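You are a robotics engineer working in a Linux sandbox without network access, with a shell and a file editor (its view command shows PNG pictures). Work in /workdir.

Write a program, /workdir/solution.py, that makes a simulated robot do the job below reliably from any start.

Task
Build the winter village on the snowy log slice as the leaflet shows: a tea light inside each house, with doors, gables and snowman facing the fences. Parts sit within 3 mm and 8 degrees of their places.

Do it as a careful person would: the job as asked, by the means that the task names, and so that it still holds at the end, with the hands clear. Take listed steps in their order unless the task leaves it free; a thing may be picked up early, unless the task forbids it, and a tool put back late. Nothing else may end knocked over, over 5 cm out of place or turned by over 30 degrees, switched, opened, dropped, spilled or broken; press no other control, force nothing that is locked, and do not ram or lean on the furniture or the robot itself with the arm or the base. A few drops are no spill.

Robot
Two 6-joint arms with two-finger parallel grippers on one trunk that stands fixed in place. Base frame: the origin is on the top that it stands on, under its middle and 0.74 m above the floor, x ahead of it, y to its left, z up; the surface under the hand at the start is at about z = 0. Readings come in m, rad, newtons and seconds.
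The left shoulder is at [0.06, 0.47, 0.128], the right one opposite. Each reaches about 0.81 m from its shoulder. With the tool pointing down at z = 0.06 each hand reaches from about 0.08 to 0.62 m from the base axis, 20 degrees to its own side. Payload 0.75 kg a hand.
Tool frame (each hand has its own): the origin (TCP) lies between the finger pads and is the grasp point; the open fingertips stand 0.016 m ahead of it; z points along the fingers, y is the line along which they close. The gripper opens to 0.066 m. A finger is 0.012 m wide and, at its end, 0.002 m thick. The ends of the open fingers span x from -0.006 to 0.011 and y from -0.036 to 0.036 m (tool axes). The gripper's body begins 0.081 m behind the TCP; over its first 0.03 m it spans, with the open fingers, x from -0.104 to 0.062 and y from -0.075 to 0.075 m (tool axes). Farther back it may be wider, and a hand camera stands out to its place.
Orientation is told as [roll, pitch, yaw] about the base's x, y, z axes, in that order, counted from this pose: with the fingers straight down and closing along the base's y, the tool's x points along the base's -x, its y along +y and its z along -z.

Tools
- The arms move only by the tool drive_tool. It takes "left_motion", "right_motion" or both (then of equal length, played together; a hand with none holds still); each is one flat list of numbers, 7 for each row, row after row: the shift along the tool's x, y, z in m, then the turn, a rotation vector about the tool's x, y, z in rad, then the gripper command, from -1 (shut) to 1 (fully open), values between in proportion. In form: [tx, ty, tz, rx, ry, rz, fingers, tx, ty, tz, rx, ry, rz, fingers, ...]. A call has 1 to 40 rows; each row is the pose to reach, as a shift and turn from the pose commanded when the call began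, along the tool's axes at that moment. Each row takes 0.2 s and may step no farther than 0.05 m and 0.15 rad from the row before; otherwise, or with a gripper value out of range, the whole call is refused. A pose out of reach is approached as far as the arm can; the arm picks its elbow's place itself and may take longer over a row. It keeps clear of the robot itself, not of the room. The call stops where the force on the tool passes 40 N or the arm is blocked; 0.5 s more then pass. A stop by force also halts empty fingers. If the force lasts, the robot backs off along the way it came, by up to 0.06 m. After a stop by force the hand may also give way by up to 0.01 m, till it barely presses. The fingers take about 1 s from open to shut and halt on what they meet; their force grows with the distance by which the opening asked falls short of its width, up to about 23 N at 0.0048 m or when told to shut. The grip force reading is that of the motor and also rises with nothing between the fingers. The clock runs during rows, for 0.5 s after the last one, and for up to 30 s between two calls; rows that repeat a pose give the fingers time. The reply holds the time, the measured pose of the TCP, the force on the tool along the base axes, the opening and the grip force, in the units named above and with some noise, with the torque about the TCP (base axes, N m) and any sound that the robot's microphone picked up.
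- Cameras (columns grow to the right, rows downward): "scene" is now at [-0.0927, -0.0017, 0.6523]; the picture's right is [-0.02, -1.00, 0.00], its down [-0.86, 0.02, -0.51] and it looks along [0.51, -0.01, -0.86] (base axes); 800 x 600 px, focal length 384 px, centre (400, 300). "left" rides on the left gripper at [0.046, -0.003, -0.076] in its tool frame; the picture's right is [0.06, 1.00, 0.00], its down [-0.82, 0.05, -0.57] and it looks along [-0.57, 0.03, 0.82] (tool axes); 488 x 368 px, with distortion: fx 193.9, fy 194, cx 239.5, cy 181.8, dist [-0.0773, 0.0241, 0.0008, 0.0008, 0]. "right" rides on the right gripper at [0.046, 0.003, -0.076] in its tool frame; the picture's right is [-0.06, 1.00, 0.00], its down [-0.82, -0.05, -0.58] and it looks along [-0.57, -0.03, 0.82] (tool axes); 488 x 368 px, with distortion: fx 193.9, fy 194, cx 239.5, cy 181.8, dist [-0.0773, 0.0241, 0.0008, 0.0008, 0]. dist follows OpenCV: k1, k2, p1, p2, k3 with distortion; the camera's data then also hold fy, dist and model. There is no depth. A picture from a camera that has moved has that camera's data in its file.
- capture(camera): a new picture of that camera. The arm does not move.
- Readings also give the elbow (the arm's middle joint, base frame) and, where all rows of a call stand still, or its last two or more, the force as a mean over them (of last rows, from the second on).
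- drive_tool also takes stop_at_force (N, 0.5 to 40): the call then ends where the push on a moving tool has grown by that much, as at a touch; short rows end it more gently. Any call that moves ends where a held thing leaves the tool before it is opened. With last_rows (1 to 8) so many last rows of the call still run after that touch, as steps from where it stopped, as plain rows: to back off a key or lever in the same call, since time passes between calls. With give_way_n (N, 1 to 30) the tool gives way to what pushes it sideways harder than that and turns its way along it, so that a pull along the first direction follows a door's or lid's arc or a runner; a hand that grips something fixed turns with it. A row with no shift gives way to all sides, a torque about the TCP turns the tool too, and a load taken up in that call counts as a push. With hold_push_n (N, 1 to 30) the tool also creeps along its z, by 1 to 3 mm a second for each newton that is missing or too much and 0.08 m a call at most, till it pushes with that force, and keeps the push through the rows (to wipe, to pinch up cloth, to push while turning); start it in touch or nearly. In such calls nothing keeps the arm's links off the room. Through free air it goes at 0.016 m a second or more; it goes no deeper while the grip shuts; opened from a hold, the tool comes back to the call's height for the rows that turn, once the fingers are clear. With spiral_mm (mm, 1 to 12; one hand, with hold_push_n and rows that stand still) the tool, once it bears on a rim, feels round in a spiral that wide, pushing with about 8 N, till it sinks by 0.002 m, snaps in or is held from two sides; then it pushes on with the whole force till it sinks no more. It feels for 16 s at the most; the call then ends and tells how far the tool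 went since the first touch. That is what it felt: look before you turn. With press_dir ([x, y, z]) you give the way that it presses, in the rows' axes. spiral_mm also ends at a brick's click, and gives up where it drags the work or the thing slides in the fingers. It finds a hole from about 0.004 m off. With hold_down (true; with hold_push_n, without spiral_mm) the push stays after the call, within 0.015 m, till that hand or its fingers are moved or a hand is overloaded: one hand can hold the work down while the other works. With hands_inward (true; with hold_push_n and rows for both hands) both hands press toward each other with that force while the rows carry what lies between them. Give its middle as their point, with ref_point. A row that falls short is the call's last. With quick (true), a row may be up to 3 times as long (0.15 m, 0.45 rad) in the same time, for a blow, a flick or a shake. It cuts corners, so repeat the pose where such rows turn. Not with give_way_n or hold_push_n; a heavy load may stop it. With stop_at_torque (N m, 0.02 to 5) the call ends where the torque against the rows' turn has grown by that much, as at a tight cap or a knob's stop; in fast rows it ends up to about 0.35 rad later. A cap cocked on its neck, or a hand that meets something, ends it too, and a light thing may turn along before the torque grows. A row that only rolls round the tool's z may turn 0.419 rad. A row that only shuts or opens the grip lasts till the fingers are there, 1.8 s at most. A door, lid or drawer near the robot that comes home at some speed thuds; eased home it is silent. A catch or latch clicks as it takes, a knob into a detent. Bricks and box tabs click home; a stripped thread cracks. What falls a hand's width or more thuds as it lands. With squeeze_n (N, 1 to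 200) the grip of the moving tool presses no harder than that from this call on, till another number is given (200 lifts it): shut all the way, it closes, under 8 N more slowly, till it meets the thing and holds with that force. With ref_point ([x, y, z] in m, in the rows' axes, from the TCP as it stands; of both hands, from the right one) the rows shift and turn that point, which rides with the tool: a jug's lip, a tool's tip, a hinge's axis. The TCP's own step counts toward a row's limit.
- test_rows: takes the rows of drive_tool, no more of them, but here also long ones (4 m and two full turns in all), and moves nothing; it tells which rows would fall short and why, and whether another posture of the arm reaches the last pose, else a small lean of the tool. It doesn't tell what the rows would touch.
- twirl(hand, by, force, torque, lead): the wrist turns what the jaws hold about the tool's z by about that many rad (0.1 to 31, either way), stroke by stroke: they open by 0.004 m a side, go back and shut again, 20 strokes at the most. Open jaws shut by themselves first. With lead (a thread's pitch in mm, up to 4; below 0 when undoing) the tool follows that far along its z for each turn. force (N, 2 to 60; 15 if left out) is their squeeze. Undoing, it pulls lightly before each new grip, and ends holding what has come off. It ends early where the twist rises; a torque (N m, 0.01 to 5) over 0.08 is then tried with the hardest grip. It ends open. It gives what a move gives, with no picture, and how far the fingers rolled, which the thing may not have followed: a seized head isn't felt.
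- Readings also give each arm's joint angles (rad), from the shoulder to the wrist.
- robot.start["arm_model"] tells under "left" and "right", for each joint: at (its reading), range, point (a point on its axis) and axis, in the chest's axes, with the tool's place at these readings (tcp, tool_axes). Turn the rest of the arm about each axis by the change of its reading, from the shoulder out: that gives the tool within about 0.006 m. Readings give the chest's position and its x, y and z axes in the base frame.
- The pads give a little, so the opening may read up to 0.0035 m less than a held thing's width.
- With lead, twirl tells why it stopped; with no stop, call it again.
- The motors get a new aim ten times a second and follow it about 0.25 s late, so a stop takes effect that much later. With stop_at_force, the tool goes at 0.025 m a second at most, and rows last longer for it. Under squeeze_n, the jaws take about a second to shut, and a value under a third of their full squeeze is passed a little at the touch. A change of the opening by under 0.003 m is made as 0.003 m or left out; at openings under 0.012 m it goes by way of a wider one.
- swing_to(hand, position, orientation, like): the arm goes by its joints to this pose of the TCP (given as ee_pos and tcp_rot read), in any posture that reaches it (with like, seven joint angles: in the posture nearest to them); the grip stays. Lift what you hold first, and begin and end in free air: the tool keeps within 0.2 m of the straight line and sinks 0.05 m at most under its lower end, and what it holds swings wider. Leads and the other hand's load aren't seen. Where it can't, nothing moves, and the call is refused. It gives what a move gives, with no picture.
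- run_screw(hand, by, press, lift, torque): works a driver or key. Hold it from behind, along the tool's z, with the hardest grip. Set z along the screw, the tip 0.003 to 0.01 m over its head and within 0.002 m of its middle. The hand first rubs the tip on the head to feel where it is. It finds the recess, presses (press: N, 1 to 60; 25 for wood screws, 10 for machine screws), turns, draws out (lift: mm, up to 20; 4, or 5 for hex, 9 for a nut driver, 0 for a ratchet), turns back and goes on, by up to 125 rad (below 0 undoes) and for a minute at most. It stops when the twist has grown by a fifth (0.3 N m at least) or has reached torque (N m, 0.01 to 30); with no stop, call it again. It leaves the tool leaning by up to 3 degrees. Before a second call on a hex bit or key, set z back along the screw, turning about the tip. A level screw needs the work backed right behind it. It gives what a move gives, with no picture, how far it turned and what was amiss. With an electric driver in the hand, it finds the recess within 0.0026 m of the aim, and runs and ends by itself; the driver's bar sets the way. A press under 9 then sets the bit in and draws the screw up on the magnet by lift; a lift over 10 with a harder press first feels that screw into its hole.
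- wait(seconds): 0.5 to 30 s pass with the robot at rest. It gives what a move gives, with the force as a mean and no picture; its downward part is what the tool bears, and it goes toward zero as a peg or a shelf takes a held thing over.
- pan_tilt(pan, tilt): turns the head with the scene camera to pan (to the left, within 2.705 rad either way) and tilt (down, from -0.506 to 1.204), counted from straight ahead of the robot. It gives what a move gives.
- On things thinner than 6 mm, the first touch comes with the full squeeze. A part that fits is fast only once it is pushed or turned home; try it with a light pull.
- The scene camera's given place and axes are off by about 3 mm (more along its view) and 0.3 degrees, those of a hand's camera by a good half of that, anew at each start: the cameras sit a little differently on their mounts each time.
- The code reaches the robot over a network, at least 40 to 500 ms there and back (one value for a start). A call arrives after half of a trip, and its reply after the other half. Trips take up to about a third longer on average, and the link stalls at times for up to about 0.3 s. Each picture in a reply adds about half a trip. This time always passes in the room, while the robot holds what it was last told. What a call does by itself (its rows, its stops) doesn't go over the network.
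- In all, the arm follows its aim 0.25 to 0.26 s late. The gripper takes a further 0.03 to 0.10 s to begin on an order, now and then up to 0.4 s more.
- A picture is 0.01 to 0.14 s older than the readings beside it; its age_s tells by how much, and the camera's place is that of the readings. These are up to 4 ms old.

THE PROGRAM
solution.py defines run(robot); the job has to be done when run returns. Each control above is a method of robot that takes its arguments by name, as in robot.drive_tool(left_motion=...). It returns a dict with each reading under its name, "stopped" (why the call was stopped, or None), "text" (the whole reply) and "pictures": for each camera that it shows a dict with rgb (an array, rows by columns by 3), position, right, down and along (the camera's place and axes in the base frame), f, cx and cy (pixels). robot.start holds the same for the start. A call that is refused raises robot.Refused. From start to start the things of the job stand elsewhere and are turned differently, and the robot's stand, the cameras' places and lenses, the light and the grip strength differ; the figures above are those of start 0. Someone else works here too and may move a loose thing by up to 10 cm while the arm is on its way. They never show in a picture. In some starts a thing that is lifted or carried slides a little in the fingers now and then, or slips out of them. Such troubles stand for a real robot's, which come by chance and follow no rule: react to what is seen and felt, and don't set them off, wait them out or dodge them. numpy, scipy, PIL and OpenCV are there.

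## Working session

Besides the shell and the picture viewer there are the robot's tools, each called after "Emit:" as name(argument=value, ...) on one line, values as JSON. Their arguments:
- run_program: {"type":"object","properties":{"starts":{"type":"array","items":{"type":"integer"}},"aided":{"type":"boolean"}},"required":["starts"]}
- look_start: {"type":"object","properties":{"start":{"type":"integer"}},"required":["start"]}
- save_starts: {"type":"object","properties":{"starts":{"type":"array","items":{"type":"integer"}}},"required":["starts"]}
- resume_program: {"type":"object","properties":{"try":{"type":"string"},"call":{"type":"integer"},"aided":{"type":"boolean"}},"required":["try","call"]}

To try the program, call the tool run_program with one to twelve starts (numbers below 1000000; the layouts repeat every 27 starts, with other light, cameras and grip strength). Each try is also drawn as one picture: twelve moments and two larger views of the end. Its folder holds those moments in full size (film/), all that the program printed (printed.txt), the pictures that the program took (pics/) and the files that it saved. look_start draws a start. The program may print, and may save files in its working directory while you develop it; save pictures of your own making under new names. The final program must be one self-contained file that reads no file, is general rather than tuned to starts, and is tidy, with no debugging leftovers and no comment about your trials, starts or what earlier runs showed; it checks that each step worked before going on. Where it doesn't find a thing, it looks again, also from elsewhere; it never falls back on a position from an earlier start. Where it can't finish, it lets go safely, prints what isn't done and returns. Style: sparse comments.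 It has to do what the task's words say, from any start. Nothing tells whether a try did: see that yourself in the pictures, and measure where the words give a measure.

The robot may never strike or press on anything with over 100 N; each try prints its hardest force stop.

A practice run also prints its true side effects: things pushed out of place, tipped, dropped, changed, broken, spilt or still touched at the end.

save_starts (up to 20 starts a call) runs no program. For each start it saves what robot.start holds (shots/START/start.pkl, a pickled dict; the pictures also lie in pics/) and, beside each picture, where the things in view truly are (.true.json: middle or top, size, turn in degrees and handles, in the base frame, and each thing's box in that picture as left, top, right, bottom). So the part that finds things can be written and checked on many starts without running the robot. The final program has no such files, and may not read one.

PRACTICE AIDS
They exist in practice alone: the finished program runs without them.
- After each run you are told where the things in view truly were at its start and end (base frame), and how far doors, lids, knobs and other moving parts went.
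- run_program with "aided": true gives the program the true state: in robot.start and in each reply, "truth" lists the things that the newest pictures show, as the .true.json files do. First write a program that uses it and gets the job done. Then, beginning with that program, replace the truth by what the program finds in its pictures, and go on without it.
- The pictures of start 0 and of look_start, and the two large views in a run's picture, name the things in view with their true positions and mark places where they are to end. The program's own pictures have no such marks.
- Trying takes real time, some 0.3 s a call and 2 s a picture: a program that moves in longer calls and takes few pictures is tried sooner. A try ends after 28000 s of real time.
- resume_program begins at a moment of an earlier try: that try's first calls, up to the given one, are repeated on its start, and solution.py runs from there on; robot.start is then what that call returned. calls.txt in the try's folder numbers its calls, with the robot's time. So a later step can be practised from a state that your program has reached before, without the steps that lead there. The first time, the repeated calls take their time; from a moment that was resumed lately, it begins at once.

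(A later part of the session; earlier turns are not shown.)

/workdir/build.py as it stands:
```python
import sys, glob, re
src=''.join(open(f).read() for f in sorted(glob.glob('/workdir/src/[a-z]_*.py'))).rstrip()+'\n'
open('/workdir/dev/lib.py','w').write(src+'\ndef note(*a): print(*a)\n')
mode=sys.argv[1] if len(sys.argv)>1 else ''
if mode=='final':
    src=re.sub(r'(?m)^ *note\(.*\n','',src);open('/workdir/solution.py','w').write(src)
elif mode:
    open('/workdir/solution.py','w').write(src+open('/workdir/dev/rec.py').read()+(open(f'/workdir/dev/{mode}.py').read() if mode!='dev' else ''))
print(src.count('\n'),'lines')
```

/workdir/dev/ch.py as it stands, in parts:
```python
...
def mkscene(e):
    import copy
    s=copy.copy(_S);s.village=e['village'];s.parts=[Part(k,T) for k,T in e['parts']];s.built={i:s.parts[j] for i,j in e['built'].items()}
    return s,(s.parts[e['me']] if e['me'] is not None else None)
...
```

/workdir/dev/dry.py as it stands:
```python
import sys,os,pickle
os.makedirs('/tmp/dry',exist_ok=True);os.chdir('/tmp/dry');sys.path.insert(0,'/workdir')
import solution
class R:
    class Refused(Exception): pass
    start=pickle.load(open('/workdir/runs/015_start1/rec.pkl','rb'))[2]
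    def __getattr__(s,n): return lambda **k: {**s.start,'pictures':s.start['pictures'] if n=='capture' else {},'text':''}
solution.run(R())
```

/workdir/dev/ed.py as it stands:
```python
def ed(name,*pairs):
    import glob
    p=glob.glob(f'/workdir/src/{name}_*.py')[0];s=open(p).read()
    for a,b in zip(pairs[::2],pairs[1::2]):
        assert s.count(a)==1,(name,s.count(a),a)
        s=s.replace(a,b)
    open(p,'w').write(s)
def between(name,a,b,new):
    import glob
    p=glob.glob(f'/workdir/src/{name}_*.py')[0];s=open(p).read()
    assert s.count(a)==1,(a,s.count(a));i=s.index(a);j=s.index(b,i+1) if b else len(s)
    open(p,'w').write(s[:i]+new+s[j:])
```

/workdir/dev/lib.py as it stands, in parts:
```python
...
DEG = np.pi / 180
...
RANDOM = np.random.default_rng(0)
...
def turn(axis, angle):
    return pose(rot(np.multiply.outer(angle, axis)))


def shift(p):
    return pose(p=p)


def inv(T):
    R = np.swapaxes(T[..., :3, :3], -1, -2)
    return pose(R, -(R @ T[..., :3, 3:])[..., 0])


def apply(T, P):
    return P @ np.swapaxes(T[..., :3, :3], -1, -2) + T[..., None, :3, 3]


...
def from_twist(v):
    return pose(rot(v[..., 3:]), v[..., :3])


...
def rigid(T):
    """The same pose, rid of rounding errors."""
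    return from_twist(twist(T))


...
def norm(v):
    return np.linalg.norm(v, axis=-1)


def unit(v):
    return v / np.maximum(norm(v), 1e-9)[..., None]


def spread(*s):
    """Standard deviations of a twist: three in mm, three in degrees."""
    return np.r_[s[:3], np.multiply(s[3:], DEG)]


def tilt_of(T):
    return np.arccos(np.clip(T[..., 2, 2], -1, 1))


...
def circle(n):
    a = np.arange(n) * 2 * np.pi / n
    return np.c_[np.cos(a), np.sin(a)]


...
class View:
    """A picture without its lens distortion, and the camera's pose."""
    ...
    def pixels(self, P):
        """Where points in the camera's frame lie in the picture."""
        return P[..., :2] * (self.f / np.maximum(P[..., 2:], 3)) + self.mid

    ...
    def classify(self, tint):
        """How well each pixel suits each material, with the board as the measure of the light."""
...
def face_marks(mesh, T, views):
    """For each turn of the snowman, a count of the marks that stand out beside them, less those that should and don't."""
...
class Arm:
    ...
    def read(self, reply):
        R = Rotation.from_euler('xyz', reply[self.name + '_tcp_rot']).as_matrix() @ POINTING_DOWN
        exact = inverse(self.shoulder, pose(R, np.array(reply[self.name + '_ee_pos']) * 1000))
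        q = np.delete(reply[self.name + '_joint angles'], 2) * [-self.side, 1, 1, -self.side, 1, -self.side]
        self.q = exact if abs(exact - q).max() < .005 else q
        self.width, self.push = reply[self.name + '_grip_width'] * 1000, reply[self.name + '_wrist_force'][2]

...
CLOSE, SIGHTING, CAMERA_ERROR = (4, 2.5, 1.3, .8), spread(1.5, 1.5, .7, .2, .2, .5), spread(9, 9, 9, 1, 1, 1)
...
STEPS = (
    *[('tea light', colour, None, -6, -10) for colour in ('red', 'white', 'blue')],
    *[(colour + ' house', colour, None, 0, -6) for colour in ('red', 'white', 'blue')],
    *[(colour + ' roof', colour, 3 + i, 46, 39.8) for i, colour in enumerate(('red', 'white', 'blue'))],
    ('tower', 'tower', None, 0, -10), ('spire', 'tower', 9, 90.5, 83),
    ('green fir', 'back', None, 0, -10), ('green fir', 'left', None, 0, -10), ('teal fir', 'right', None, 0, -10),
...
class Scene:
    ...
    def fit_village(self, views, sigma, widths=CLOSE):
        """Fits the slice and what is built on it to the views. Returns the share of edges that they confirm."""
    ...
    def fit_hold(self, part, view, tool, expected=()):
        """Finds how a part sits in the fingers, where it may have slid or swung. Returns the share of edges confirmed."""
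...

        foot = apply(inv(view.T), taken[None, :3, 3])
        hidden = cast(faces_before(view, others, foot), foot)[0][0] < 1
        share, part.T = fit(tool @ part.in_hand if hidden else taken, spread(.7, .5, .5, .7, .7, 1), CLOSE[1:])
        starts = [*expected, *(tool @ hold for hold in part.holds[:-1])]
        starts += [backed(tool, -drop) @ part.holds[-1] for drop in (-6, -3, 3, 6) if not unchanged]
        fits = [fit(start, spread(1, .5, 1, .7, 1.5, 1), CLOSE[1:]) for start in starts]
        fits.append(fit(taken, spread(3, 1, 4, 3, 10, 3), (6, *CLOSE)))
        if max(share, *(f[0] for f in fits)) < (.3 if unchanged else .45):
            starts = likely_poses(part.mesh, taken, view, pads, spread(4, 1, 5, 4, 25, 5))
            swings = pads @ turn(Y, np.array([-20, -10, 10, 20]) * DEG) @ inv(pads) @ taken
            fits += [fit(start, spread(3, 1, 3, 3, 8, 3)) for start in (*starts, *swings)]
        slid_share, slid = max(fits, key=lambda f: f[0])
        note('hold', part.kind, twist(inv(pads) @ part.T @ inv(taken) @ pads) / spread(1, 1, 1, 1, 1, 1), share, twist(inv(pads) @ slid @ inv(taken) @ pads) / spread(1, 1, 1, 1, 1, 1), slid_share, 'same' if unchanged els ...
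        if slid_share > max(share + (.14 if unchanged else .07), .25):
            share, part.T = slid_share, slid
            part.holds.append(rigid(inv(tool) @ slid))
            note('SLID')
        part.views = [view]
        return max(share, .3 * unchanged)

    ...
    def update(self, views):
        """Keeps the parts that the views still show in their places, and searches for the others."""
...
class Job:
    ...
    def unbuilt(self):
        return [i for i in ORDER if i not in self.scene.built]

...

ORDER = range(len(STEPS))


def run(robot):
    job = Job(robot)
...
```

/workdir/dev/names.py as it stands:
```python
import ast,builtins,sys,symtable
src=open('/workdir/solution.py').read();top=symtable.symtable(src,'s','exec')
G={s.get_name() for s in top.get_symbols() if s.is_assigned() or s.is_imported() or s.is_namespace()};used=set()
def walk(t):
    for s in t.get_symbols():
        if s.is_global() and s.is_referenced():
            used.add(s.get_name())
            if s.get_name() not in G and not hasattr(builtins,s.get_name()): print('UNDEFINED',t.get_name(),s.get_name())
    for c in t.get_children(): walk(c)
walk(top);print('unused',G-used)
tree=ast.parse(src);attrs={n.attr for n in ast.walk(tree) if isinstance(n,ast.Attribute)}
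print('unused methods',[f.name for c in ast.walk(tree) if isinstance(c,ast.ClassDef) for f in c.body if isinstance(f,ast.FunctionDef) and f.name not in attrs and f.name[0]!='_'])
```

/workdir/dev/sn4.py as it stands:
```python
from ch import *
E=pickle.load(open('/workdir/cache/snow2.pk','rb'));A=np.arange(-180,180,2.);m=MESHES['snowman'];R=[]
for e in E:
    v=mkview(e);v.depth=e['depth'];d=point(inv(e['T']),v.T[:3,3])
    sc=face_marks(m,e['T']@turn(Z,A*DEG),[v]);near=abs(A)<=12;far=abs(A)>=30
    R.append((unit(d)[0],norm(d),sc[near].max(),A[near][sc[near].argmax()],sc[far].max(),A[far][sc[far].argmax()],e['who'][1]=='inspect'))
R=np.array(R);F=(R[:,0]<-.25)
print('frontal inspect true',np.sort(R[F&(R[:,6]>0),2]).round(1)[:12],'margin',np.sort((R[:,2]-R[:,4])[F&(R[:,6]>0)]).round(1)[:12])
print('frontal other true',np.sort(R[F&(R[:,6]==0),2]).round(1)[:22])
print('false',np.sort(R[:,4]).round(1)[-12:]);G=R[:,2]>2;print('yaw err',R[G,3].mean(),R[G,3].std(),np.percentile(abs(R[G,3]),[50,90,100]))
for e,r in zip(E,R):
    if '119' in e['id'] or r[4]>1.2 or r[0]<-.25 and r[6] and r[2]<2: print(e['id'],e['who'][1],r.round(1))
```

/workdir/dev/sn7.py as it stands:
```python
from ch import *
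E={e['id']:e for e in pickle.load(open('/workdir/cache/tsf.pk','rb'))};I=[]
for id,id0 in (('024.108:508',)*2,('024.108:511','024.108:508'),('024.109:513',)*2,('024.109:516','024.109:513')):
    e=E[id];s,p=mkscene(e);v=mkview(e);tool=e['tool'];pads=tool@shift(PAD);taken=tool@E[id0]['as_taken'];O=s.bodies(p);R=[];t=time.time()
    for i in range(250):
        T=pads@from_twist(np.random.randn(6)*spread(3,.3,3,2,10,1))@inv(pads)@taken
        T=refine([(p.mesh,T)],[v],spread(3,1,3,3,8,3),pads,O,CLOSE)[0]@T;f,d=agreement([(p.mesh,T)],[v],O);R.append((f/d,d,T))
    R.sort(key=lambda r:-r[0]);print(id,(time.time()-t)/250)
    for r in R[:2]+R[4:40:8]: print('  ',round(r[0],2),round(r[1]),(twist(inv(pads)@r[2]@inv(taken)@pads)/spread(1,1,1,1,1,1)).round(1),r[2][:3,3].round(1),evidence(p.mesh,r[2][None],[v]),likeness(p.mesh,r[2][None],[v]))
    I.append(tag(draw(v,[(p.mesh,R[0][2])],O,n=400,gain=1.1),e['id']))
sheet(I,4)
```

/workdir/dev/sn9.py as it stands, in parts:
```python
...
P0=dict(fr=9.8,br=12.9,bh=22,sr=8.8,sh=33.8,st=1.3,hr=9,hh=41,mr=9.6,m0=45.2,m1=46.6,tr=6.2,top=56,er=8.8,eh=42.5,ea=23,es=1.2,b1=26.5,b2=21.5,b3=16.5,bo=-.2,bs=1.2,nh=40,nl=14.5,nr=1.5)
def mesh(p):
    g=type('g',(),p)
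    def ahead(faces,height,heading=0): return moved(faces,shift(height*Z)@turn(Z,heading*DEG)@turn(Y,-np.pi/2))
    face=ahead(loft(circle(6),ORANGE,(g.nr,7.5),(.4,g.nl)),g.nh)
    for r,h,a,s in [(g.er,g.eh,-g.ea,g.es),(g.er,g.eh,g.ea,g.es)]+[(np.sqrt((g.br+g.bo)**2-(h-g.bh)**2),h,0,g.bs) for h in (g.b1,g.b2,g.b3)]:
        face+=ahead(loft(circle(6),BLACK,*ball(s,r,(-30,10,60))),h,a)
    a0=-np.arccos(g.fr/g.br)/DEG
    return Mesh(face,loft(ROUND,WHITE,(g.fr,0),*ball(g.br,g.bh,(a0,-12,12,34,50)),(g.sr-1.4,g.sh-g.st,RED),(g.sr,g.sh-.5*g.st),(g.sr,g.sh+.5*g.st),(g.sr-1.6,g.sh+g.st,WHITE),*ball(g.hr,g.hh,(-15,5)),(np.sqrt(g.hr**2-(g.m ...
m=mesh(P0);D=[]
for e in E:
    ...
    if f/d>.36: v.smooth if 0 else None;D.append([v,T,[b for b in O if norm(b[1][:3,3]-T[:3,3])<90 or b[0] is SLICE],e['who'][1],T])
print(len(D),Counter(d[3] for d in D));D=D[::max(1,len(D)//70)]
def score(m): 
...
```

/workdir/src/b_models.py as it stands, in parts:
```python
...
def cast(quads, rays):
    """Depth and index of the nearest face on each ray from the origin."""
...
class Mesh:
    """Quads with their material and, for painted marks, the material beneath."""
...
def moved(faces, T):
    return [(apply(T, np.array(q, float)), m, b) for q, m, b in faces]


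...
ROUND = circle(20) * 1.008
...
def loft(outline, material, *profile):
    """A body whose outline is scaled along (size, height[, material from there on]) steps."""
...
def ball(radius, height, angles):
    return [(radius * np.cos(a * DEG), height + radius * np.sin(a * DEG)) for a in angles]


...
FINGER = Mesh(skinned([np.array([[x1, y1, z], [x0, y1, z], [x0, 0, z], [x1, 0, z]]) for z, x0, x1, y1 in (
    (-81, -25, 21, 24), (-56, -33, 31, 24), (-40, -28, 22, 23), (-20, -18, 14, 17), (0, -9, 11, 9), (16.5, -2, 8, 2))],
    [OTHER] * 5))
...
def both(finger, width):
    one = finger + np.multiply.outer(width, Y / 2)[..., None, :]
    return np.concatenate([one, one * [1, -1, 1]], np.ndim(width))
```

```bash
cd /workdir; cat > dev/sn10.py <<'E'
src=open('/workdir/dev/sn9.py').read().split('print(len(D)')[0].replace("m=mesh(P0)","P0.update(fr=9.85,br=13.05,bh=21.8,sr=9.6,sh=33.6,st=.95,hr=9.8,hh=42.3,m0=45.4,m1=47.2,tr=6.3,er=9.7,b1=26,b2=20.5,b3=17);m=mesh(P0)")
exec(src)
def prof(P,N,ch=None):
    acc=np.zeros(len(P));n=np.zeros(len(P))+1e-9
    for v,T,O,w,_ in D:
        A=np.arange(-10,11,1.);T=T@turn(Z,A[face_marks(m,T@turn(Z,A*DEG),[v]).argmax()]*DEG)
        C=inv(v.T)@T;Q=apply(C,P);ok=(unit(Q)*(N@C[:3,:3].T)).sum(1)<-.25
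        ok&=cast(apply(C,m.quads[m.material!=ORANGE]),Q/Q[:,2:])[0]>Q[:,2]-2
        c=np.log(cv2.remap(v.grey,np.float32(v.pixels(Q))[None],None,cv2.INTER_LINEAR)[0]+20);l=c[:,1] if ch is None else c[:,0]-c[:,2]
        if ok.sum()>3: acc+=ok*(l-np.median(l[ok]));n+=ok
    return acc/n
for r in (12.5,13,13.5,14):
    a=np.arange(-36,40,3.)*DEG;N=np.c_[-np.cos(a),0*a,np.sin(a)];P=N*r+21.8*Z;print(r);print(P[:,2].round(1));print(prof(P,N).round(2))
for r in (8.8,9.3,9.8,10.3):
    h,a=np.mgrid[40:45:.5,14:34:2];P=np.c_[-r*np.cos(a.ravel()*DEG),r*np.sin(a.ravel()*DEG),h.ravel()];N=unit(P*[1,1,0])
    f=(prof(P,N)+prof(P*[1,-1,1],N*[1,-1,1]))/2;i=f.argmin();print('eye',r,h.ravel()[i],a.ravel()[i],f[i])
h,r=np.mgrid[38:43:.5,9:17:1];P=np.c_[-r.ravel(),0*r.ravel(),h.ravel()];print(np.c_[h[:,0],prof(P,np.tile([-.5,0,.86],(len(P),1)),1).reshape(h.shape)].round(2))
E
time dev/py sn10.py
```

```text
12.5
[14.5 15.  15.6 16.1 16.7 17.3 17.9 18.6 19.2 19.8 20.5 21.1 21.8 22.5 23.1 23.8 24.4 25.  25.7 26.3 26.9 27.5 28.  28.6 29.1 29.7]
[ 0.1   0.    0.   -0.39 -0.76 -0.47  0.02  0.26  0.15 -0.51 -0.37 -0.16  0.04  0.1   0.1   0.03 -0.22 -0.65 -0.68 -0.28  0.05  0.12  0.12  0.12  0.11  0.09]
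13
[14.2 14.7 15.3 15.9 16.5 17.1 17.8 18.4 19.1 19.8 20.4 21.1 21.8 22.5 23.2 23.8 24.5 25.2 25.8 26.5 27.1 27.7 28.3 28.9 29.4 30. ]
[ 0.16  0.15  0.1  -0.05 -0.38 -0.6  -0.31 -0.24 -0.29 -0.52 -0.6  -0.42 -0.11  0.12  0.17  0.17  0.06 -0.31 -0.68 -0.45  0.01  0.18  0.19  0.19  0.18  0.16]
13.5
[13.9 14.4 15.  15.7 16.3 17.  17.6 18.3 19.  19.7 20.4 21.1 21.8 22.5 23.2 23.9 24.6 25.3 26.  26.6 27.3 27.9 28.6 29.2 29.7 30.3]
[ 0.16  0.15  0.14  0.12 -0.01 -0.37 -0.39 -0.22 -0.15 -0.24 -0.43 -0.57 -0.38 -0.04  0.17  0.22  0.21  0.   -0.46 -0.54 -0.1   0.2   0.24  0.24  0.24  0.21]
14
[13.6 14.2 14.8 15.4 16.1 16.8 17.5 18.2 18.9 19.6 20.3 21.1 21.8 22.5 23.3 24.  24.7 25.4 26.1 26.8 27.5 28.2 28.8 29.4 30.  30.6]
[ 0.22  0.15  0.15  0.15  0.13 -0.09 -0.43 -0.44 -0.24 -0.12 -0.14 -0.31 -0.46 -0.27  0.04  0.24  0.29  0.22 -0.12 -0.46 -0.22  0.19  0.3   0.31  0.3   0.28]
eye 8.8 42.5 20.0 -0.5745992584661117
eye 9.3 43.0 20.0 -0.6941194938486149
eye 9.8 43.5 18.0 -0.7115207757953628
eye 10.3 44.5 16.0 -0.6429288227882859
[[38.    0.18  0.15  0.13  0.07 -0.16 -0.44 -0.53 -0.54]
 [38.5   0.2   0.18  0.16  0.12 -0.06 -0.34 -0.51 -0.54]
 [39.    0.19  0.2   0.18  0.15  0.03 -0.22 -0.47 -0.54]
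 [39.5   0.14  0.21  0.18  0.17  0.09 -0.11 -0.39 -0.52]
 [40.    0.02  0.18  0.17  0.17  0.13 -0.03 -0.27 -0.49]
 [40.5  -0.15  0.12  0.15  0.15  0.13  0.02 -0.16 -0.42]
 [41.   -0.33  0.01  0.11  0.12  0.12  0.05 -0.1  -0.33]
 [41.5  -0.44 -0.13  0.05  0.07  0.08  0.06 -0.06 -0.22]
 [42.   -0.49 -0.29 -0.02  0.03  0.03  0.03 -0.04 -0.15]
 [42.5  -0.52 -0.41 -0.13 -0.    0.    0.   -0.04 -0.13]]
real	0m9.183s
user	0m9.067s
sys	0m0.822s
```

```bash
cd /workdir; dev/py sn4.py | head -5; cat > /tmp/e.py <<'E'
from ed import *
between('b',"COAL, CARROT =","def fence_mesh",'''COAL = ((9.5, 43.2, -19), (9.5, 43.2, 19), (12.1, 25.5, 0), (12.6, 20.4, 0), (11.6, 16.7, 0))
CARROT = ((10.3, 39.8, 0), (12.3, 39.8, 0))


def snowman_mesh():
    nose = moved(loft(circle(6), ORANGE, (1.3, 8.5), (.4, 13.8)), shift(39.8 * Z) @ turn(Y, -np.pi / 2))
    return Mesh(nose, loft(ROUND, WHITE, (9.85, 0), *ball(13, 21.8, (-41, -12, 12, 34, 50)), (8.2, 32.6, RED), (9.6, 33.1),
                           (9.6, 34.1), (8, 34.6, WHITE), *ball(9.8, 42.3, (-15, 5)), (9.3, 45.3, BLACK), (9.6, 45.4),
                           (9.6, 47.2), (6.3, 47.3), (6.3, 56)))


''')
E
cat dev/ed.py; dev/py /tmp/e.py; python build.py; sed -n '/^COAL/,/^def fence_mesh/p' src/b_models.py; dev/py sn4.py | head -25; cat dev/sn5.py
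```

```text
frontal inspect true [3.  3.3 3.3 3.4 3.5 3.5 3.5 3.6 3.6 3.6 3.6 3.6] margin [2.6 2.9 3.  3.  3.  3.  3.  3.  3.  3.1 3.1 3.1]
frontal other true [3.  3.5 3.5 4.  4.  4.4 4.4 4.4 4.5 4.5 4.5 4.5 4.5 4.5 4.5 4.5 4.5 4.5 4.5 4.5 4.5 4.5]
false [1.4 1.4 1.5 1.6 1.6 1.6 1.7 1.7 1.8 1.8 2.  2.1]
yaw err -0.023121387283236993 2.0056387483127005 [2. 4. 6.]
019.23:624 advance [ -0.4 149.5   4.4   2.    1.2  52.    0. ]
def ed(name,*pairs):
    import glob
    p=glob.glob(f'/workdir/src/{name}_*.py')[0];s=open(p).read()
    for a,b in zip(pairs[::2],pairs[1::2]):
        assert s.count(a)==1,(name,s.count(a),a)
        s=s.replace(a,b)
    open(p,'w').write(s)
def between(name,a,b,new):
    import glob
    p=glob.glob(f'/workdir/src/{name}_*.py')[0];s=open(p).read()
    assert s.count(a)==1,(a,s.count(a));i=s.index(a);j=s.index(b,i+1) if b else len(s)
    open(p,'w').write(s[:i]+new+s[j:])
1997 lines
COAL = ((9.5, 43.2, -19), (9.5, 43.2, 19), (12.1, 25.5, 0), (12.6, 20.4, 0), (11.6, 16.7, 0))
CARROT = ((10.3, 39.8, 0), (12.3, 39.8, 0))


def snowman_mesh():
    nose = moved(loft(circle(6), ORANGE, (1.3, 8.5), (.4, 13.8)), shift(39.8 * Z) @ turn(Y, -np.pi / 2))
    return Mesh(nose, loft(ROUND, WHITE, (9.85, 0), *ball(13, 21.8, (-41, -12, 12, 34, 50)), (8.2, 32.6, RED), (9.6, 33.1),
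                           (9.6, 34.1), (8, 34.6, WHITE), *ball(9.8, 42.3, (-15, 5)), (9.3, 45.3, BLACK), (9.6, 45.4),
                           (9.6, 47.2), (6.3, 47.3), (6.3, 56)))


def fence_mesh():
frontal inspect true [2.8 3.3 3.5 3.5 3.8 3.9 3.9 4.  4.  4.  4.  4.1] margin [2.6 2.8 2.8 3.1 3.2 3.2 3.3 3.3 3.3 3.4 3.4 3.4]
frontal other true [2.2 3.5 3.9 3.9 4.1 4.2 4.2 4.3 4.3 4.3 4.4 4.4 4.4 4.4 4.4 4.5 4.5 4.5 4.5 4.5 4.5 4.5]
false [1.5 1.6 1.6 1.6 1.7 1.8 1.8 1.9 2.  2.  2.2 2.3]
yaw err 0.05847953216374269 2.293411877324863 [2. 4. 8.]
019.6:581 inspect [ -0.6 172.5   5.2   2.    1.3  36.    1. ]
022.100:463 inspect [ -0.6 171.4   5.2   0.    1.4 102.    1. ]
022.100:465 inspect [ -0.6 170.4   5.2   2.    1.4 108.    1. ]
022.100:471 pick [ -0.3 159.1   4.5   0.    1.6  40.    0. ]
022.100:473 pick [ -0.4 136.6   4.5   0.    2.  100.    0. ]
022.93:539 inspect [ -0.6 168.4   5.    2.    1.3  30.    1. ]
022.96:522 inspect [ -0.6 170.9   5.2   0.    1.8 104.    1. ]
022.96:549 inspect [ -0.5 170.6   5.    0.    1.5  40.    1. ]
022.97:495 inspect [  -0.6  172.7    5.1    2.     2.3 -102.     1. ]
022.97:497 inspect [  -0.6  172.7    5.1    2.     2.  -100.     1. ]
022.99:481 inspect [ -0.2 168.4   3.    2.    1.6 158.    1. ]
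022.99:485 inspect [  0.6 170.3   0.  -12.    1.5 -92.    1. ]
022.99:491 pick [ -0.1 159.7   3.    0.    1.4 -32.    0. ]
023.105:560 pick [ -0.3 160.2   4.5   0.    1.4  42.    0. ]
023.107:544 inspect [ -0.6 168.4   4.8   2.    1.6 102.    1. ]
023.107:550 pick [ -0.5 133.3   5.2   2.    1.8 -92.    0. ]
023.122:465 pick [ -0.4 154.    4.5   0.    1.4  44.    0. ]
023.122:467 pick [ -0.5 129.8   5.    2.    1.3 -36.    0. ]
024.108:484 pick [ -0.3 160.7   4.5   0.    1.9  92.    0. ]
024.108:487 pick [ -0.4 136.6   4.5   0.    1.7  80.    0. ]
024.108:633 inspect [  0.5 171.3   0.  -12.    1.2 -98.    1. ]
from ch import *
E=pickle.load(open('/workdir/cache/snow2.pk','rb'));A=np.arange(-14,15,2.);m=MESHES['snowman'];R=[];K=[]
for e in E:
    v=mkview(e);v.depth=e['depth'];d=point(inv(e['T']),v.T[:3,3])
    if unit(d)[0]>-.25: continue
    s,p=mkscene(e);p.oriented=True;o=np.random.uniform(-5,5);p.T=e['T']@turn(Z,o*DEG)
    T=s.refit(p,[v],SIGHTING,())[0];a=yaw_of(inv(e['T'])@T)/DEG
    sc=face_marks(m,p.T@turn(Z,A*DEG),[v]);w=np.exp(2*(sc-sc.max()));b=o+w@A/w.sum()
    R.append((a,b,(a+b)/2));K.append((e['run'],tuple(e['G'][:2,3].round())))
    if '119' in e['id'] or abs(a-b)>3.5: print(e['id'],e['who'][1],unit(d).round(1),round(a,1),round(b,1))
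R=np.array(R);D=[]
for k in set(K):
    i=[j for j,x in enumerate(K) if x==k]
    if len(i)>1: D+=list((R[i]-R[i].mean(0))*np.sqrt(len(i)/(len(i)-1)))
print(R.mean(0),R.std(0),np.std(D,0),abs(np.array(D)).max(0))
```

```bash
cd /workdir; dev/py sn5.py | tail -12; ls runs/024_start108 shots | head -60; grep -n "def truth" -A8 dev/viz.py
```

```text
019.11:626 inspect [-0.6 -0.2  0.8] 0.2 -3.5
019.9:569 inspect [-0.5  0.1  0.8] 1.8 -2.4
023.101:488 pick [-0.3  0.   0.9] 1.4 -2.5
023.102:491 set_down [-0.4  0.7  0.6] 1.6 5.2
024.109:652 inspect [-0.4  0.4  0.8] 5.0 -1.6
024.110:539 inspect [-0.6  0.   0.8] 1.4 -3.1
024.119:591 inspect [-0.5  0.3  0.8] 0.7 -0.3
024.119:594 inspect [-0.5 -0.1  0.8] 1.3 0.7
024.119:630 inspect [-0.3  0.   0.9] 0.8 1.3
[0.31 0.15 0.23] [1.15 1.59 1.12] [0.87 1.28 0.83] [2.98 6.63 3.73]
runs/024_start108:
calls.txt
film
film.png
log.txt
ov
pics
printed.txt
prog.py
rec.pkl
solution.py

shots:
0
1
10
11
12
13
14
15
16
17
18
19
2
20
21
22
23
24
25
26
27
28
29
3
30
4
5
6
7
8
9
26:def truth(s):
27-    seen={}
28-    for c in ['scene','left','right']:
29-        for t in json.load(open(f'/workdir/shots/{s}/pics/000_{c}.true.json'))['things']: seen[(t['name'],tuple(t['centre']))]=t
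30-    return list(seen.values())
```

```bash
cd /workdir; dev/py sn7.py | cut -c1-120
```

```text
024.108:508 0.01621384620666504
   0.65 177 [-0.5 -0.1 -1.6  1.2 11.  -2. ] [307.3  22.   36. ] [402.] [1998.04]
   0.65 177 [-0.5 -0.1 -1.6  1.2 11.  -2. ] [307.3  22.   36. ] [394.68] [1993.02]
   0.65 182 [-0.5 -0.2 -1.2  1.3 11.5 -2. ] [307.2  21.9  35.7] [406.95] [2022.14]
   0.65 184 [-0.5 -0.1 -1.4  1.2 11.2 -2.2] [307.2  22.   35.9] [403.89] [2005.28]
   0.65 184 [-0.4 -0.2 -1.5  1.5 11.2 -1.8] [307.1  21.9  36. ] [395.16] [2011.39]
   0.64 185 [-0.5 -0.1 -1.5  1.1 11.1 -2.2] [307.3  22.1  35.9] [401.87] [2002.36]
   0.64 182 [-0.5 -0.1 -1.4  1.3 11.2 -1.7] [307.2  22.   35.9] [401.55] [2013.85]
024.108:511 0.016714423179626466
   0.61 202 [-0.5 -0.3 -1.3  1.   8.  -0.6] [312.3  23.2  73.3] [438.57] [1851.94]
   0.61 202 [-0.5 -0.2 -1.3  0.9  8.1 -0.8] [312.3  23.3  73.3] [436.15] [1861.26]
   0.61 202 [-0.5 -0.3 -1.3  1.   8.1 -0.7] [312.4  23.2  73.3] [434.47] [1860.95]
   0.61 204 [-0.5 -0.3 -1.4  1.   8.  -1. ] [312.3  23.2  73.3] [434.34] [1853.68]
   0.61 203 [-0.5 -0.3 -1.3  0.9  8.  -0.7] [312.4  23.2  73.3] [434.9] [1855.38]
   0.6 202 [-0.5 -0.3 -1.5  1.   7.9 -0.6] [312.2  23.2  73.4] [431.54] [1853.98]
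   0.6 205 [-0.5 -0.3 -1.4  0.9  8.  -0.9] [312.3  23.2  73.3] [434.37] [1856.86]
024.109:513 0.015596418380737305
   0.63 176 [-0.2  0.3 -1.9  3.8 11.3 -1.6] [307.8  21.7  36. ] [472.99] [1851.58]
   0.63 176 [-0.3  0.3 -1.8  3.8 11.3 -1.6] [307.9  21.7  35.9] [469.91] [1850.31]
   0.63 177 [-0.3  0.3 -1.8  3.8 11.4 -1.6] [307.8  21.8  35.9] [472.65] [1855.46]
   0.63 176 [-0.3  0.3 -1.8  3.9 11.4 -1.6] [307.9  21.7  35.9] [470.28] [1854.31]
   0.63 177 [-0.3  0.4 -1.9  3.7 11.1 -1.5] [308.   21.9  36. ] [485.7] [1845.08]
   0.62 175 [-0.4  0.3 -1.6  4.  11.3 -1.3] [308.1  21.7  35.7] [478.18] [1848.15]
   0.62 177 [-0.3  0.5 -1.9  3.1 10.8 -1.6] [308.1  22.2  36. ] [497.46] [1842.91]
024.109:516 0.016611681938171387
   0.58 196 [-0.6  0.2 -1.3  4.2 10.3 -0.9] [317.7  20.8  73.4] [593.79] [1672.61]
   0.58 197 [-0.5  0.2 -1.7  4.2 10.  -0.7] [317.4  20.9  73.7] [583.53] [1638.14]
   0.58 197 [-0.5  0.3 -1.7  4.1 10.  -0.8] [317.4  20.9  73.7] [581.42] [1638.99]
   0.58 198 [-0.5  0.3 -1.7  4.  10.  -0.9] [317.5  21.   73.7] [578.51] [1651.54]
   0.58 197 [-0.5  0.3 -1.6  4.2 10.  -0.7] [317.5  20.9  73.7] [584.97] [1639.37]
   0.57 198 [-0.5  0.3 -1.7  4.1 10.  -0.9] [317.5  20.9  73.7] [582.89] [1640.2]
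   0.57 197 [-0.5  0.3 -1.6  4.  10.1 -0.9] [317.5  21.   73.6] [581.74] [1656.29]
```

View /workdir/pics/ov.jpg

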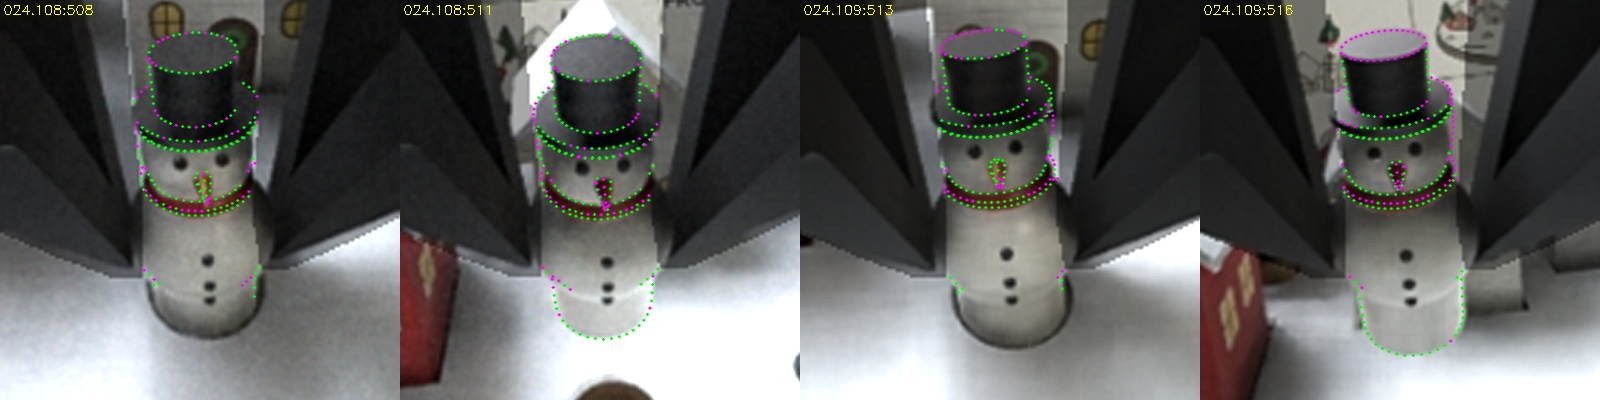

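```bash
cd /workdir; cat > dev/sn11.py <<'E'
import sys
from ch import *
kind=sys.argv[1]
E=[e for e in pickle.load(open('/workdir/cache/tsf.pk','rb')) if e['kind']==kind and e['who'][0]=='check_hold'];lib.note=lambda *a:None
R=[];part=None
for e in E:
    s,p=mkscene(e);v=View(e['pic'],e['cam'],[apply(e['tool'],both(FINGER.quads,e['width']))]);v.classify(e['tint'])
    if e['who'][1]=='pick': holds,views,ih=[e['as_taken']],[],e['as_taken'];prev=None
    p.holds,p.views,p.in_hand,p.oriented=holds,views,ih,True;n=len(holds)
    sh=s.fit_hold(p,v,e['tool']);before=ih;holds,views,ih=p.holds,p.views,rigid(inv(e['tool'])@p.T)
    if e['who'][1]=='insert':
        s.fit_village([v],SIGHTING);idx=min([i for i,x in enumerate(STEPS) if x[0]==kind],key=lambda i:norm(s.seat(i)[0][:3,3]-p.T[:3,3]))
        seat=s.seat(idx)[0];o=(e['tool']@before)[:3,3]-seat[:3,3];o2=(e['tool']@e['in_hand'])[:3,3]-seat[:3,3]
        if o[2]<3:
            h=unit(-e['tool'][:3,0]*[1,1,0]);M=np.array([h,np.cross(Z,h),Z])
            print(e['id'],round(sh,2),len(holds)-n,(M@o).round(1),(M@o2).round(1),(M@(p.T[:3,3]-seat[:3,3])).round(1),round(tilt_of(p.T)/DEG,1))
            if len(holds)==1: R.append(np.r_[M@o,M@o2])
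R=np.array(R);print(len(R),np.median(R,0),R.std(0))
E
dev/py sn11.py snowman;dev/py sn11.py tower; dev/py sn11.py fence | tail -1
```

```text
022.99:514 0.65 1 [ 3.6 -0.4 -1.6] [ 3.  -0.4 -1.3] [ 0.1 -0.6  0.4] 7.4
024.108:508 0.56 1 [4.  0.4 0.7] [3.6 0.5 1. ] [-0.6 -0.3  1.3] 13.3
024.108:525 0.48 1 [ 7.6 -0.4  1.8] [ 1.7  0.9 -0.9] [ 3.6 -2.7  1.7] 9.3
024.109:513 0.49 1 [4.7 1.1 0.4] [4.3 1.1 0.7] [-2.2 -1.2 -1.6] 22.2
0 nan nan
023.102:311 0.67 1 [ 4.8 -0.2 -3.2] [ 3.8 -0.3 -3.3] [0.8 0.8 5.9] 4.9
024.110:376 0.77 1 [8.2 1.2 1.8] [6.7 1.1 1.3] [-1.5  0.1  2.7] 9.1
0 nan nan
0 nan nan
numpy/_core/fromnumeric.py:3860: RuntimeWarning: Mean of empty slice.
  return _methods._mean(a, axis=axis, dtype=dtype,
numpy/_core/_methods.py:144: RuntimeWarning: invalid value encountered in scalar divide
  ret = ret.dtype.type(ret / rcount)
numpy/_core/_methods.py:222: RuntimeWarning: Degrees of freedom <= 0 for slice
  ret = _var(a, axis=axis, dtype=dtype, out=out, ddof=ddof,
numpy/_core/_methods.py:180: RuntimeWarning: invalid value encountered in divide
  arrmean = um.true_divide(arrmean, div, out=arrmean,
numpy/_core/_methods.py:214: RuntimeWarning: invalid value encountered in scalar divide
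  ret = ret.dtype.type(ret / rcount)
numpy/_core/fromnumeric.py:3860: RuntimeWarning: Mean of empty slice.
  return _methods._mean(a, axis=axis, dtype=dtype,
numpy/_core/_methods.py:144: RuntimeWarning: invalid value encountered in scalar divide
  ret = ret.dtype.type(ret / rcount)
numpy/_core/_methods.py:222: RuntimeWarning: Degrees of freedom <= 0 for slice
  ret = _var(a, axis=axis, dtype=dtype, out=out, ddof=ddof,
numpy/_core/_methods.py:180: RuntimeWarning: invalid value encountered in divide
  arrmean = um.true_divide(arrmean, div, out=arrmean,
numpy/_core/_methods.py:214: RuntimeWarning: invalid value encountered in scalar divide
  ret = ret.dtype.type(ret / rcount)
numpy/_core/fromnumeric.py:3860: RuntimeWarning: Mean of empty slice.
  return _methods._mean(a, axis=axis, dtype=dtype,
numpy/_core/_methods.py:144: RuntimeWarning: invalid value encountered in scalar divide
  ret = ret.dtype.type(ret / rcount)
numpy/_core/_methods.py:222: RuntimeWarning: Degrees of freedom <= 0 for slice
  ret = _var(a, axis=axis, dtype=dtype, out=out, ddof=ddof,
numpy/_core/_methods.py:180: RuntimeWarning: invalid value encountered in divide
  arrmean = um.true_divide(arrmean, div, out=arrmean,
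numpy/_core/_methods.py:214: RuntimeWarning: invalid value encountered in scalar divide
  ret = ret.dtype.type(ret / rcount)
```

```bash
cd /workdir; sed -i 's/if o\[2\]<3:/if o[2]<float(sys.argv[2]):/' dev/sn11.py; dev/py sn11.py snowman 99 2>&1 | head -12
```

```text
022.100:481 0.56 0 [ 1.8 -1.2 36.6] [ 1.4 -1.2 36.9] [ 1.9 -1.3 36.5] 0.8
022.100:484 0.51 0 [ 0.4  0.7 14.2] [ 0.   0.7 14.5] [ 0.3  0.5 14.3] 0.2
022.93:517 0.54 0 [ 3.5 -0.3 35.9] [ 3.  -0.3 36.3] [ 3.5 -0.4 35.8] 0.8
022.93:519 0.59 0 [ 0.5  0.5 14.3] [-0.2  0.6 14.7] [ 0.6  0.5 14.4] 0.6
022.93:602 0.58 0 [ 3.5 -0.6 37.1] [ 3.  -0.6 37.4] [ 3.6 -0.7 37. ] 0.7
022.93:606 0.64 0 [ 0.1 -0.1 14.1] [-0.5 -0.1 14.4] [ 0.1 -0.2 14.1] 0.7
022.94:675 0.62 0 [ 3.1  1.9 43.5] [ 2.6  2.  44. ] [ 3.1  2.2 43.6] 1.4
022.94:678 0.6 0 [-1.3 -0.4 12.5] [-1.7 -0.4 12.7] [-1.2 -0.5 12.5] 0.6
022.96:534 0.56 0 [-1.6 -2.4 43.2] [-2.2 -2.2 43.6] [-1.5 -2.2 43.2] 1.4
022.96:537 0.65 0 [ 1.5  0.1 13.7] [ 1.   0.2 14. ] [ 1.4  0.  13.8] 0.3
022.97:510 0.61 0 [-0.6 -0.4 33.6] [-1.  -0.4 33.9] [-0.6 -0.5 33.6] 0.7
022.97:513 0.57 0 [ 0.2  0.6 14.5] [-0.1  0.6 14.8] [ 0.1  0.5 14.6] 0.3
```

```bash
cd /workdir; cat > /tmp/e.py <<'E'
from ed import *
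ed('g',"""        if max(share, *(f[0] for f in fits)) < (.3 if unchanged else .45):
""","""        margin, enough = (.14, .3) if unchanged else (.07, .45)
        if not enough < max(share, *(f[0] for f in fits)) < share + margin:
""","slid if slid_share > share + (.14 if unchanged else .07) else","slid if slid_share > share + margin else",
"max(share + (.14 if unchanged else .07), .25)","max(share + margin, .25)")
E
dev/py /tmp/e.py; python build.py; dev/py sn11.py snowman 3 2>/dev/null; cat dev/h6.py; ls cache | head -80; du -sh cache; df -h . | tail -1
```

```text
1998 lines
022.99:514 0.65 1 [ 3.6 -0.4 -1.6] [ 3.  -0.4 -1.3] [ 0.1 -0.6  0.4] 7.4
024.108:508 0.6 1 [4.  0.4 0.8] [3.6 0.5 1. ] [-0.3 -0.2  2.7] 11.3
024.108:525 0.47 1 [ 7.  -0.4  2.9] [ 1.7  0.9 -0.9] [ 3.5 -2.7  1.7] 9.4
024.109:513 0.49 1 [4.7 1.1 0.4] [4.3 1.1 0.7] [-2.2 -1.2 -1.6] 22.2
0 nan nan
from ch import *
import sys,collections
L=[]
lib.note=lambda *a:L.append(a)
S=collections.defaultdict(list);U=collections.defaultdict(list);t=time.time();n=0
for f in sorted(glob.glob('/workdir/cache/0*.pkl'))[int(sys.argv[1])::2]:
  st=None
  for e in allev(f.split('/')[-1][:-4]):
    if e['who'][0]!='check_hold' or e['kind']=='fence' and e['run']<'022' or e['width']<1: st=None;continue
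    sc,p=mkscene(e);v=mkview(e)
    if e['who'][1]=='pick' or st is None: st=[e['as_taken']],[]
    p.holds,p.views=st;k=len(p.holds);exp=[];idx=None
    if e['who'][1]=='insert':
        idx=min(i for i in range(18) if i not in sc.built)
        if STEPS[idx][0]==p.kind:
            seat=sc.seat(idx)[0];seat=seat@turn(Z,yaw_of(inv(seat)@p.T))
            if p.T[2,3]-seat[2,3]<sc.seat(idx)[1]+1: exp=[seat]
        else: idx=None
    L.clear();s=sc.fit_hold(p,v,e['tool'],exp);st=p.holds,p.views;S[p.family].append(s);n+=1
    if len(p.holds)>k or s<.31: a=L[0];print(e['id'],p.kind,e['who'][1],len(exp),round(a[3],2),a[4].round(0).astype(int).tolist(),round(a[5],2),a[6],'SLID' if len(p.holds)>k else '')
    if idx is not None and STEPS[idx][2] is not None:
        sc.fit_village([v],SIGHTING);u=sc.built[STEPS[idx][2]];U[u.family].append((*sc.refit(u,[v],spread(.4,.4,.2,.2,.2,.6),CLOSE[1:])[1:],e['id']))
for k,v in S.items(): print(k,len(v),np.percentile(v,[2,10,50]))
for k,v in U.items(): print(k,len(v),np.percentile([a[0] for a in v],[10,50]),np.percentile([a[1] for a in v],[10,50]),[(round(float(a),2),int(b),c) for a,b,c in sorted(v)[:8]])
print((time.time()-t)/n)
017_start3.pkl
017_start7.pkl
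018_start0.pkl
018_start17.pkl
018_start23.pkl
018_start3.pkl
018_start7.pkl
018_start8.pkl
019_start11.pkl
019_start17.pkl
019_start23.pkl
019_start4.pkl
019_start5.pkl
019_start6.pkl
019_start9.pkl
021_start66.pkl
021_start69.pkl
022_start100.pkl
022_start93.pkl
022_start94.pkl
022_start96.pkl
022_start97.pkl
022_start98.pkl
022_start99.pkl
023_start101.pkl
023_start102.pkl
023_start103.pkl
023_start104.pkl
023_start105.pkl
023_start106.pkl
023_start107.pkl
023_start122.pkl
024_start108.pkl
024_start109.pkl
024_start110.pkl
024_start114.pkl
024_start116.pkl
024_start119.pkl
024_start131.pkl
024_start134.pkl
found
h1_0.out
h1_1.out
snow.pk
snow2.pk
sv
tsf.pk
up
5.1G	cache
/dev/vda        252G   15G   67G  18% /
```

```bash
cd /workdir; sed -i "s/st=\[e\['as_taken'\]\],\[\]/st=[e['as_taken']],[],e['as_taken']/; s/p.holds,p.views=st;/p.holds,p.views,p.in_hand=st;/; s/st=p.holds,p.views;/st=p.holds,p.views,rigid(inv(e['tool'])@p.T);/; s#cache/0\*.pkl#cache/02[2-9]*.pkl#" dev/h6.py; cat dev/two; time dev/two h6.py > /tmp/h6a.txt; cat > /tmp/e.py <<'E'
from ed import *
ed('g',"""            swings = pads @ turn(Y, np.array([-20, -10, 10, 20]) * DEG) @ inv(pads) @ taken
""","""            swings = pads @ from_twist(RANDOM.standard_normal((24, 6)) * spread(2, .3, 2.5, 2, 13, 1)) @ inv(pads) @ taken
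""")
E
dev/py /tmp/e.py; python build.py; dev/py sn11.py snowman 3 2>/dev/null; dev/two h6.py > /tmp/h6b.txt; grep "^0" /tmp/h6a.txt | sort > /tmp/a; grep "^0" /tmp/h6b.txt | sort >/tmp/b; wc -l /tmp/a /tmp/b; cat /tmp/b | cut -c1-110; echo; diff <(cut -d' ' -f1 /tmp/a) <(cut -d' ' -f1 /tmp/b)
```

```text
#!/usr/bin/env bash
/workdir/dev/py $1 0 "${@:2}" > /tmp/a.txt 2>&1 & /workdir/dev/py $1 1 "${@:2}" > /tmp/b.txt 2>&1; wait; cat /tmp/a.txt /tmp/b.txt
1998 lines
022.99:514 0.66 1 [ 3.6 -0.4 -1.6] [ 3.  -0.4 -1.3] [ 0.2 -0.3  0.4] 7.3
024.108:508 0.61 1 [4.  0.4 0.8] [3.6 0.5 1. ] [-0.4 -0.2  2.8] 11.3
024.108:525 0.47 1 [ 7.  -0.4  2.9] [ 1.7  0.9 -0.9] [ 3.3 -2.7  1.9] 9.3
024.109:513 0.58 1 [4.7 1.1 0.4] [4.3 1.1 0.7] [-0.3 -0.4  3. ] 11.6
0 nan nan
  45 /tmp/a
  49 /tmp/b
  94 total
0.09375316425681368
0.10177961249036838
022.93:411 green fir insert 0 0.38 [-1, 0, -3, 2, -6, 0] 0.48 new SLID
022.93:414 green fir insert 1 0.37 [1, 0, 2, 1, 8, -2] 0.44 new SLID
022.93:429 green fir insert 0 0.29 [0, 0, 1, -3, -2, 2] 0.38 new SLID
022.94:283 red roof insert 0 0.48 [3, 0, 4, 0, 4, 0] 0.71 new SLID
022.94:381 blue roof pick 0 0.67 [-1, 0, 2, 0, 1, -1] 0.84 new SLID
022.94:409 tower insert 0 0.32 [4, 0, 8, 0, 1, 0] 0.74 new SLID
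022.94:528 green fir insert 0 0.4 [0, 2, 0, -1, -6, 0] 0.47 new SLID
022.94:531 green fir insert 0 0.35 [1, -1, -1, 4, 6, -2] 0.46 new SLID
022.94:562 green fir insert 0 0.3 [1, 1, 1, -1, -1, 0] 0.35 same 
022.94:601 teal fir set_down 0 0.36 [2, 2, -6, -1, 4, -1] 0.59 same SLID
022.96:202 white house insert 0 0.33 [0, 0, 6, 0, 0, 0] 0.54 new SLID
022.96:273 red roof pick 0 0.75 [1, 0, 3, 0, 5, 0] 0.82 new SLID
022.96:437 green fir pick 0 0.34 [1, -1, -2, -2, -3, -5] 0.41 new SLID
022.97:212 red roof insert 0 0.35 [-3, 0, 7, 1, 2, -1] 0.53 new SLID
022.97:257 white roof pick 0 0.11 [4, 0, 14, -3, -3, 0] 0.63 new SLID
022.97:391 green fir insert 0 0.2 [-1, 0, -3, 7, 1, -2] 0.54 new SLID
022.98:389 green fir insert 0 0.28 [-3, 0, -5, 4, -3, 0] 0.53 new SLID
022.98:419 green fir pick 0 0.4 [-3, 0, 3, 2, 0, 2] 0.54 new SLID
022.98:446 green fir insert 0 0.49 [-2, 0, -2, 0, 1, 0] 0.64 same SLID
022.98:499 teal fir insert 0 0.5 [0, 0, -4, 0, 0, -1] 0.58 new SLID
022.99:514 snowman insert 0 0.36 [0, 0, -1, -1, 7, -1] 0.66 new SLID
023.101:281 blue roof pick 0 0.84 [0, 0, -1, 0, 1, 0] 0.92 new SLID
023.102:311 tower insert 0 0.28 [-3, 0, -8, -1, 2, 0] 0.7 new SLID
023.102:393 green fir pick 0 0.56 [2, 0, -2, -2, -1, 0] 0.64 new SLID
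023.103:242 blue house pick 0 0.13 [-8, 0, 10, 0, -8, 0] 0.71 new SLID
023.103:385 tower insert 0 0.41 [12, 0, 19, 0, 0, -1] 0.5 new SLID
023.103:410 tower insert 1 0.39 [-3, 0, -5, -1, 1, 0] 0.8 same SLID
023.103:675 red house insert 0 0.3 [-1, 0, -8, 1, 11, 0] 0.71 new SLID
023.105:129 red house insert 0 0.22 [0, 0, 12, 0, -1, 0] 0.62 new SLID
023.105:276 red roof insert 0 0.31 [-3, 0, -4, 1, -5, 0] 0.8 new SLID
023.105:301 red roof insert 0 0.05 [-2, 0, -5, 0, 4, 0] 0.77 new SLID
023.105:315 red roof insert 0 0.42 [-2, 1, -2, 1, 2, -1] 0.64 new SLID
023.105:330 white roof insert 0 0.63 [1, 0, 1, 2, -6, 0] 0.73 new SLID
023.106:411 green fir pick 0 0.47 [0, 0, -1, -3, -4, 0] 0.57 new SLID
023.122:412 teal fir insert 0 0.43 [0, 0, -3, 1, -3, 0] 0.52 new SLID
024.108:376 green fir pick 0 0.4 [2, 0, -2, 4, -2, 1] 0.5 new SLID
024.108:508 snowman insert 0 0.18 [0, 0, -1, 1, 11, -2] 0.61 new SLID
024.108:525 snowman insert 0 0.19 [-2, 0, 3, 3, 15, -5] 0.47 new SLID
024.108:538 snowman insert 0 0.38 [3, 0, -11, -1, -23, -3] 0.53 new SLID
024.109:513 snowman insert 0 0.13 [-1, 0, 4, 4, 21, -1] 0.53 new SLID
024.110:237 blue house insert 0 0.31 [3, 0, 8, 0, -1, 0] 0.68 new SLID
024.110:376 tower insert 0 0.68 [-1, 0, 0, 0, 8, -2] 0.77 new SLID
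024.114:432 teal fir insert 0 0.24 [-3, 0, -3, 6, 0, -4] 0.59 new SLID
024.114:449 teal fir insert 0 0.39 [0, -1, -4, 5, -4, -3] 0.63 new SLID
024.114:452 teal fir set_down 0 0.55 [-2, 0, 5, 0, -2, 1] 0.64 new SLID
024.119:355 blue roof insert 0 0.54 [0, 0, -1, 1, -5, 0] 0.69 same SLID
024.119:663 fence insert 0 0.28 [0, 0, -3, 0, 7, 0] 0.36 new SLID

1,2c1,2
< 0.09451331004405072
< 0.09745122121675366
---
> 0.09375316425681368
> 0.10177961249036838
3a4
> 022.93:414
9a11
> 022.94:562
12a15
> 022.96:437
33d35
< 023.105:499
38a41
> 024.108:538
43a47
> 024.114:452
real	1m29.153s
user	2m41.674s
sys	0m2.927s
```

```bash
cd /workdir; cat > /tmp/e.py <<'E'
from ed import *
ed('g',"""            swings = pads @ from_twist(RANDOM.standard_normal((24, 6)) * spread(2, .3, 2.5, 2, 13, 1)) @ inv(pads) @ taken
""","""            swings = pads @ turn(Y, np.array([-20, -10, 10, 20]) * DEG) @ inv(pads) @ taken
            swings = *swings, *shift(2 * Z) @ swings
""")
E
dev/py /tmp/e.py; python build.py; dev/py sn11.py snowman 3 2>/dev/null;dev/two h6.py > /tmp/h6b.txt;  grep "^0" /tmp/h6b.txt | sort >/tmp/b;diff <(cut -d' ' -f1 /tmp/a) <(cut -d' ' -f1 /tmp/b); grep snowman /tmp/b
```

```text
1999 lines
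022.99:514 0.65 1 [ 3.6 -0.4 -1.6] [ 3.  -0.4 -1.3] [ 0.1 -0.6  0.4] 7.4
024.108:508 0.61 1 [4.  0.4 0.8] [3.6 0.5 1. ] [-0.3 -0.2  2.8] 11.1
024.108:525 0.47 1 [ 7.  -0.3  3. ] [ 1.7  0.9 -0.9] [ 3.4 -2.7  1.7] 9.4
024.109:513 0.58 1 [4.7 1.1 0.4] [4.3 1.1 0.6] [-0.4 -0.5  2.8] 12.0
0 nan nan
1,2c1,2
< 0.09451331004405072
< 0.09745122121675366
---
> 0.08877831608501834
> 0.09236079575446657
38a39
> 024.108:538
43a45
> 024.114:452
022.99:514 snowman insert 0 0.36 [0, 0, -1, 0, 8, 0] 0.65 new SLID
024.108:508 snowman insert 0 0.18 [0, 0, -2, 1, 11, -2] 0.61 new SLID
024.108:525 snowman insert 0 0.19 [-2, 0, 3, 5, 14, -2] 0.47 new SLID
024.108:538 snowman insert 0 0.38 [3, 0, -11, -2, -23, -6] 0.54 new SLID
024.109:513 snowman insert 0 0.13 [0, 0, -2, 4, 11, -2] 0.58 new SLID
```

```bash
cd /workdir; cat build.py; cat > /tmp/e.py <<'E'
from ed import *
ed('h',"for i in ORDER if","for i in range(len(STEPS)) if","ORDER = range(len(STEPS))\n\n\n","")
E
dev/py /tmp/e.py; python build.py x3 && python dev/names.py; timeout 100 python dev/dry.py | tail -5
```

```text
import sys, glob, re
src=''.join(open(f).read() for f in sorted(glob.glob('/workdir/src/[a-z]_*.py'))).rstrip()+'\n'
open('/workdir/dev/lib.py','w').write(src+'\ndef note(*a): print(*a)\n')
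mode=sys.argv[1] if len(sys.argv)>1 else ''
if mode=='final':
    src=re.sub(r'(?m)^ *note\(.*\n','',src);open('/workdir/solution.py','w').write(src)
elif mode:
    open('/workdir/solution.py','w').write(src+open('/workdir/dev/rec.py').read()+(open(f'/workdir/dev/{mode}.py').read() if mode!='dev' else ''))
print(src.count('\n'),'lines')
1996 lines
unused {'HOLE', 'run'}
unused methods []
Not done: the fence (right slot).
END calls 157 wall 42 in calls 0
```

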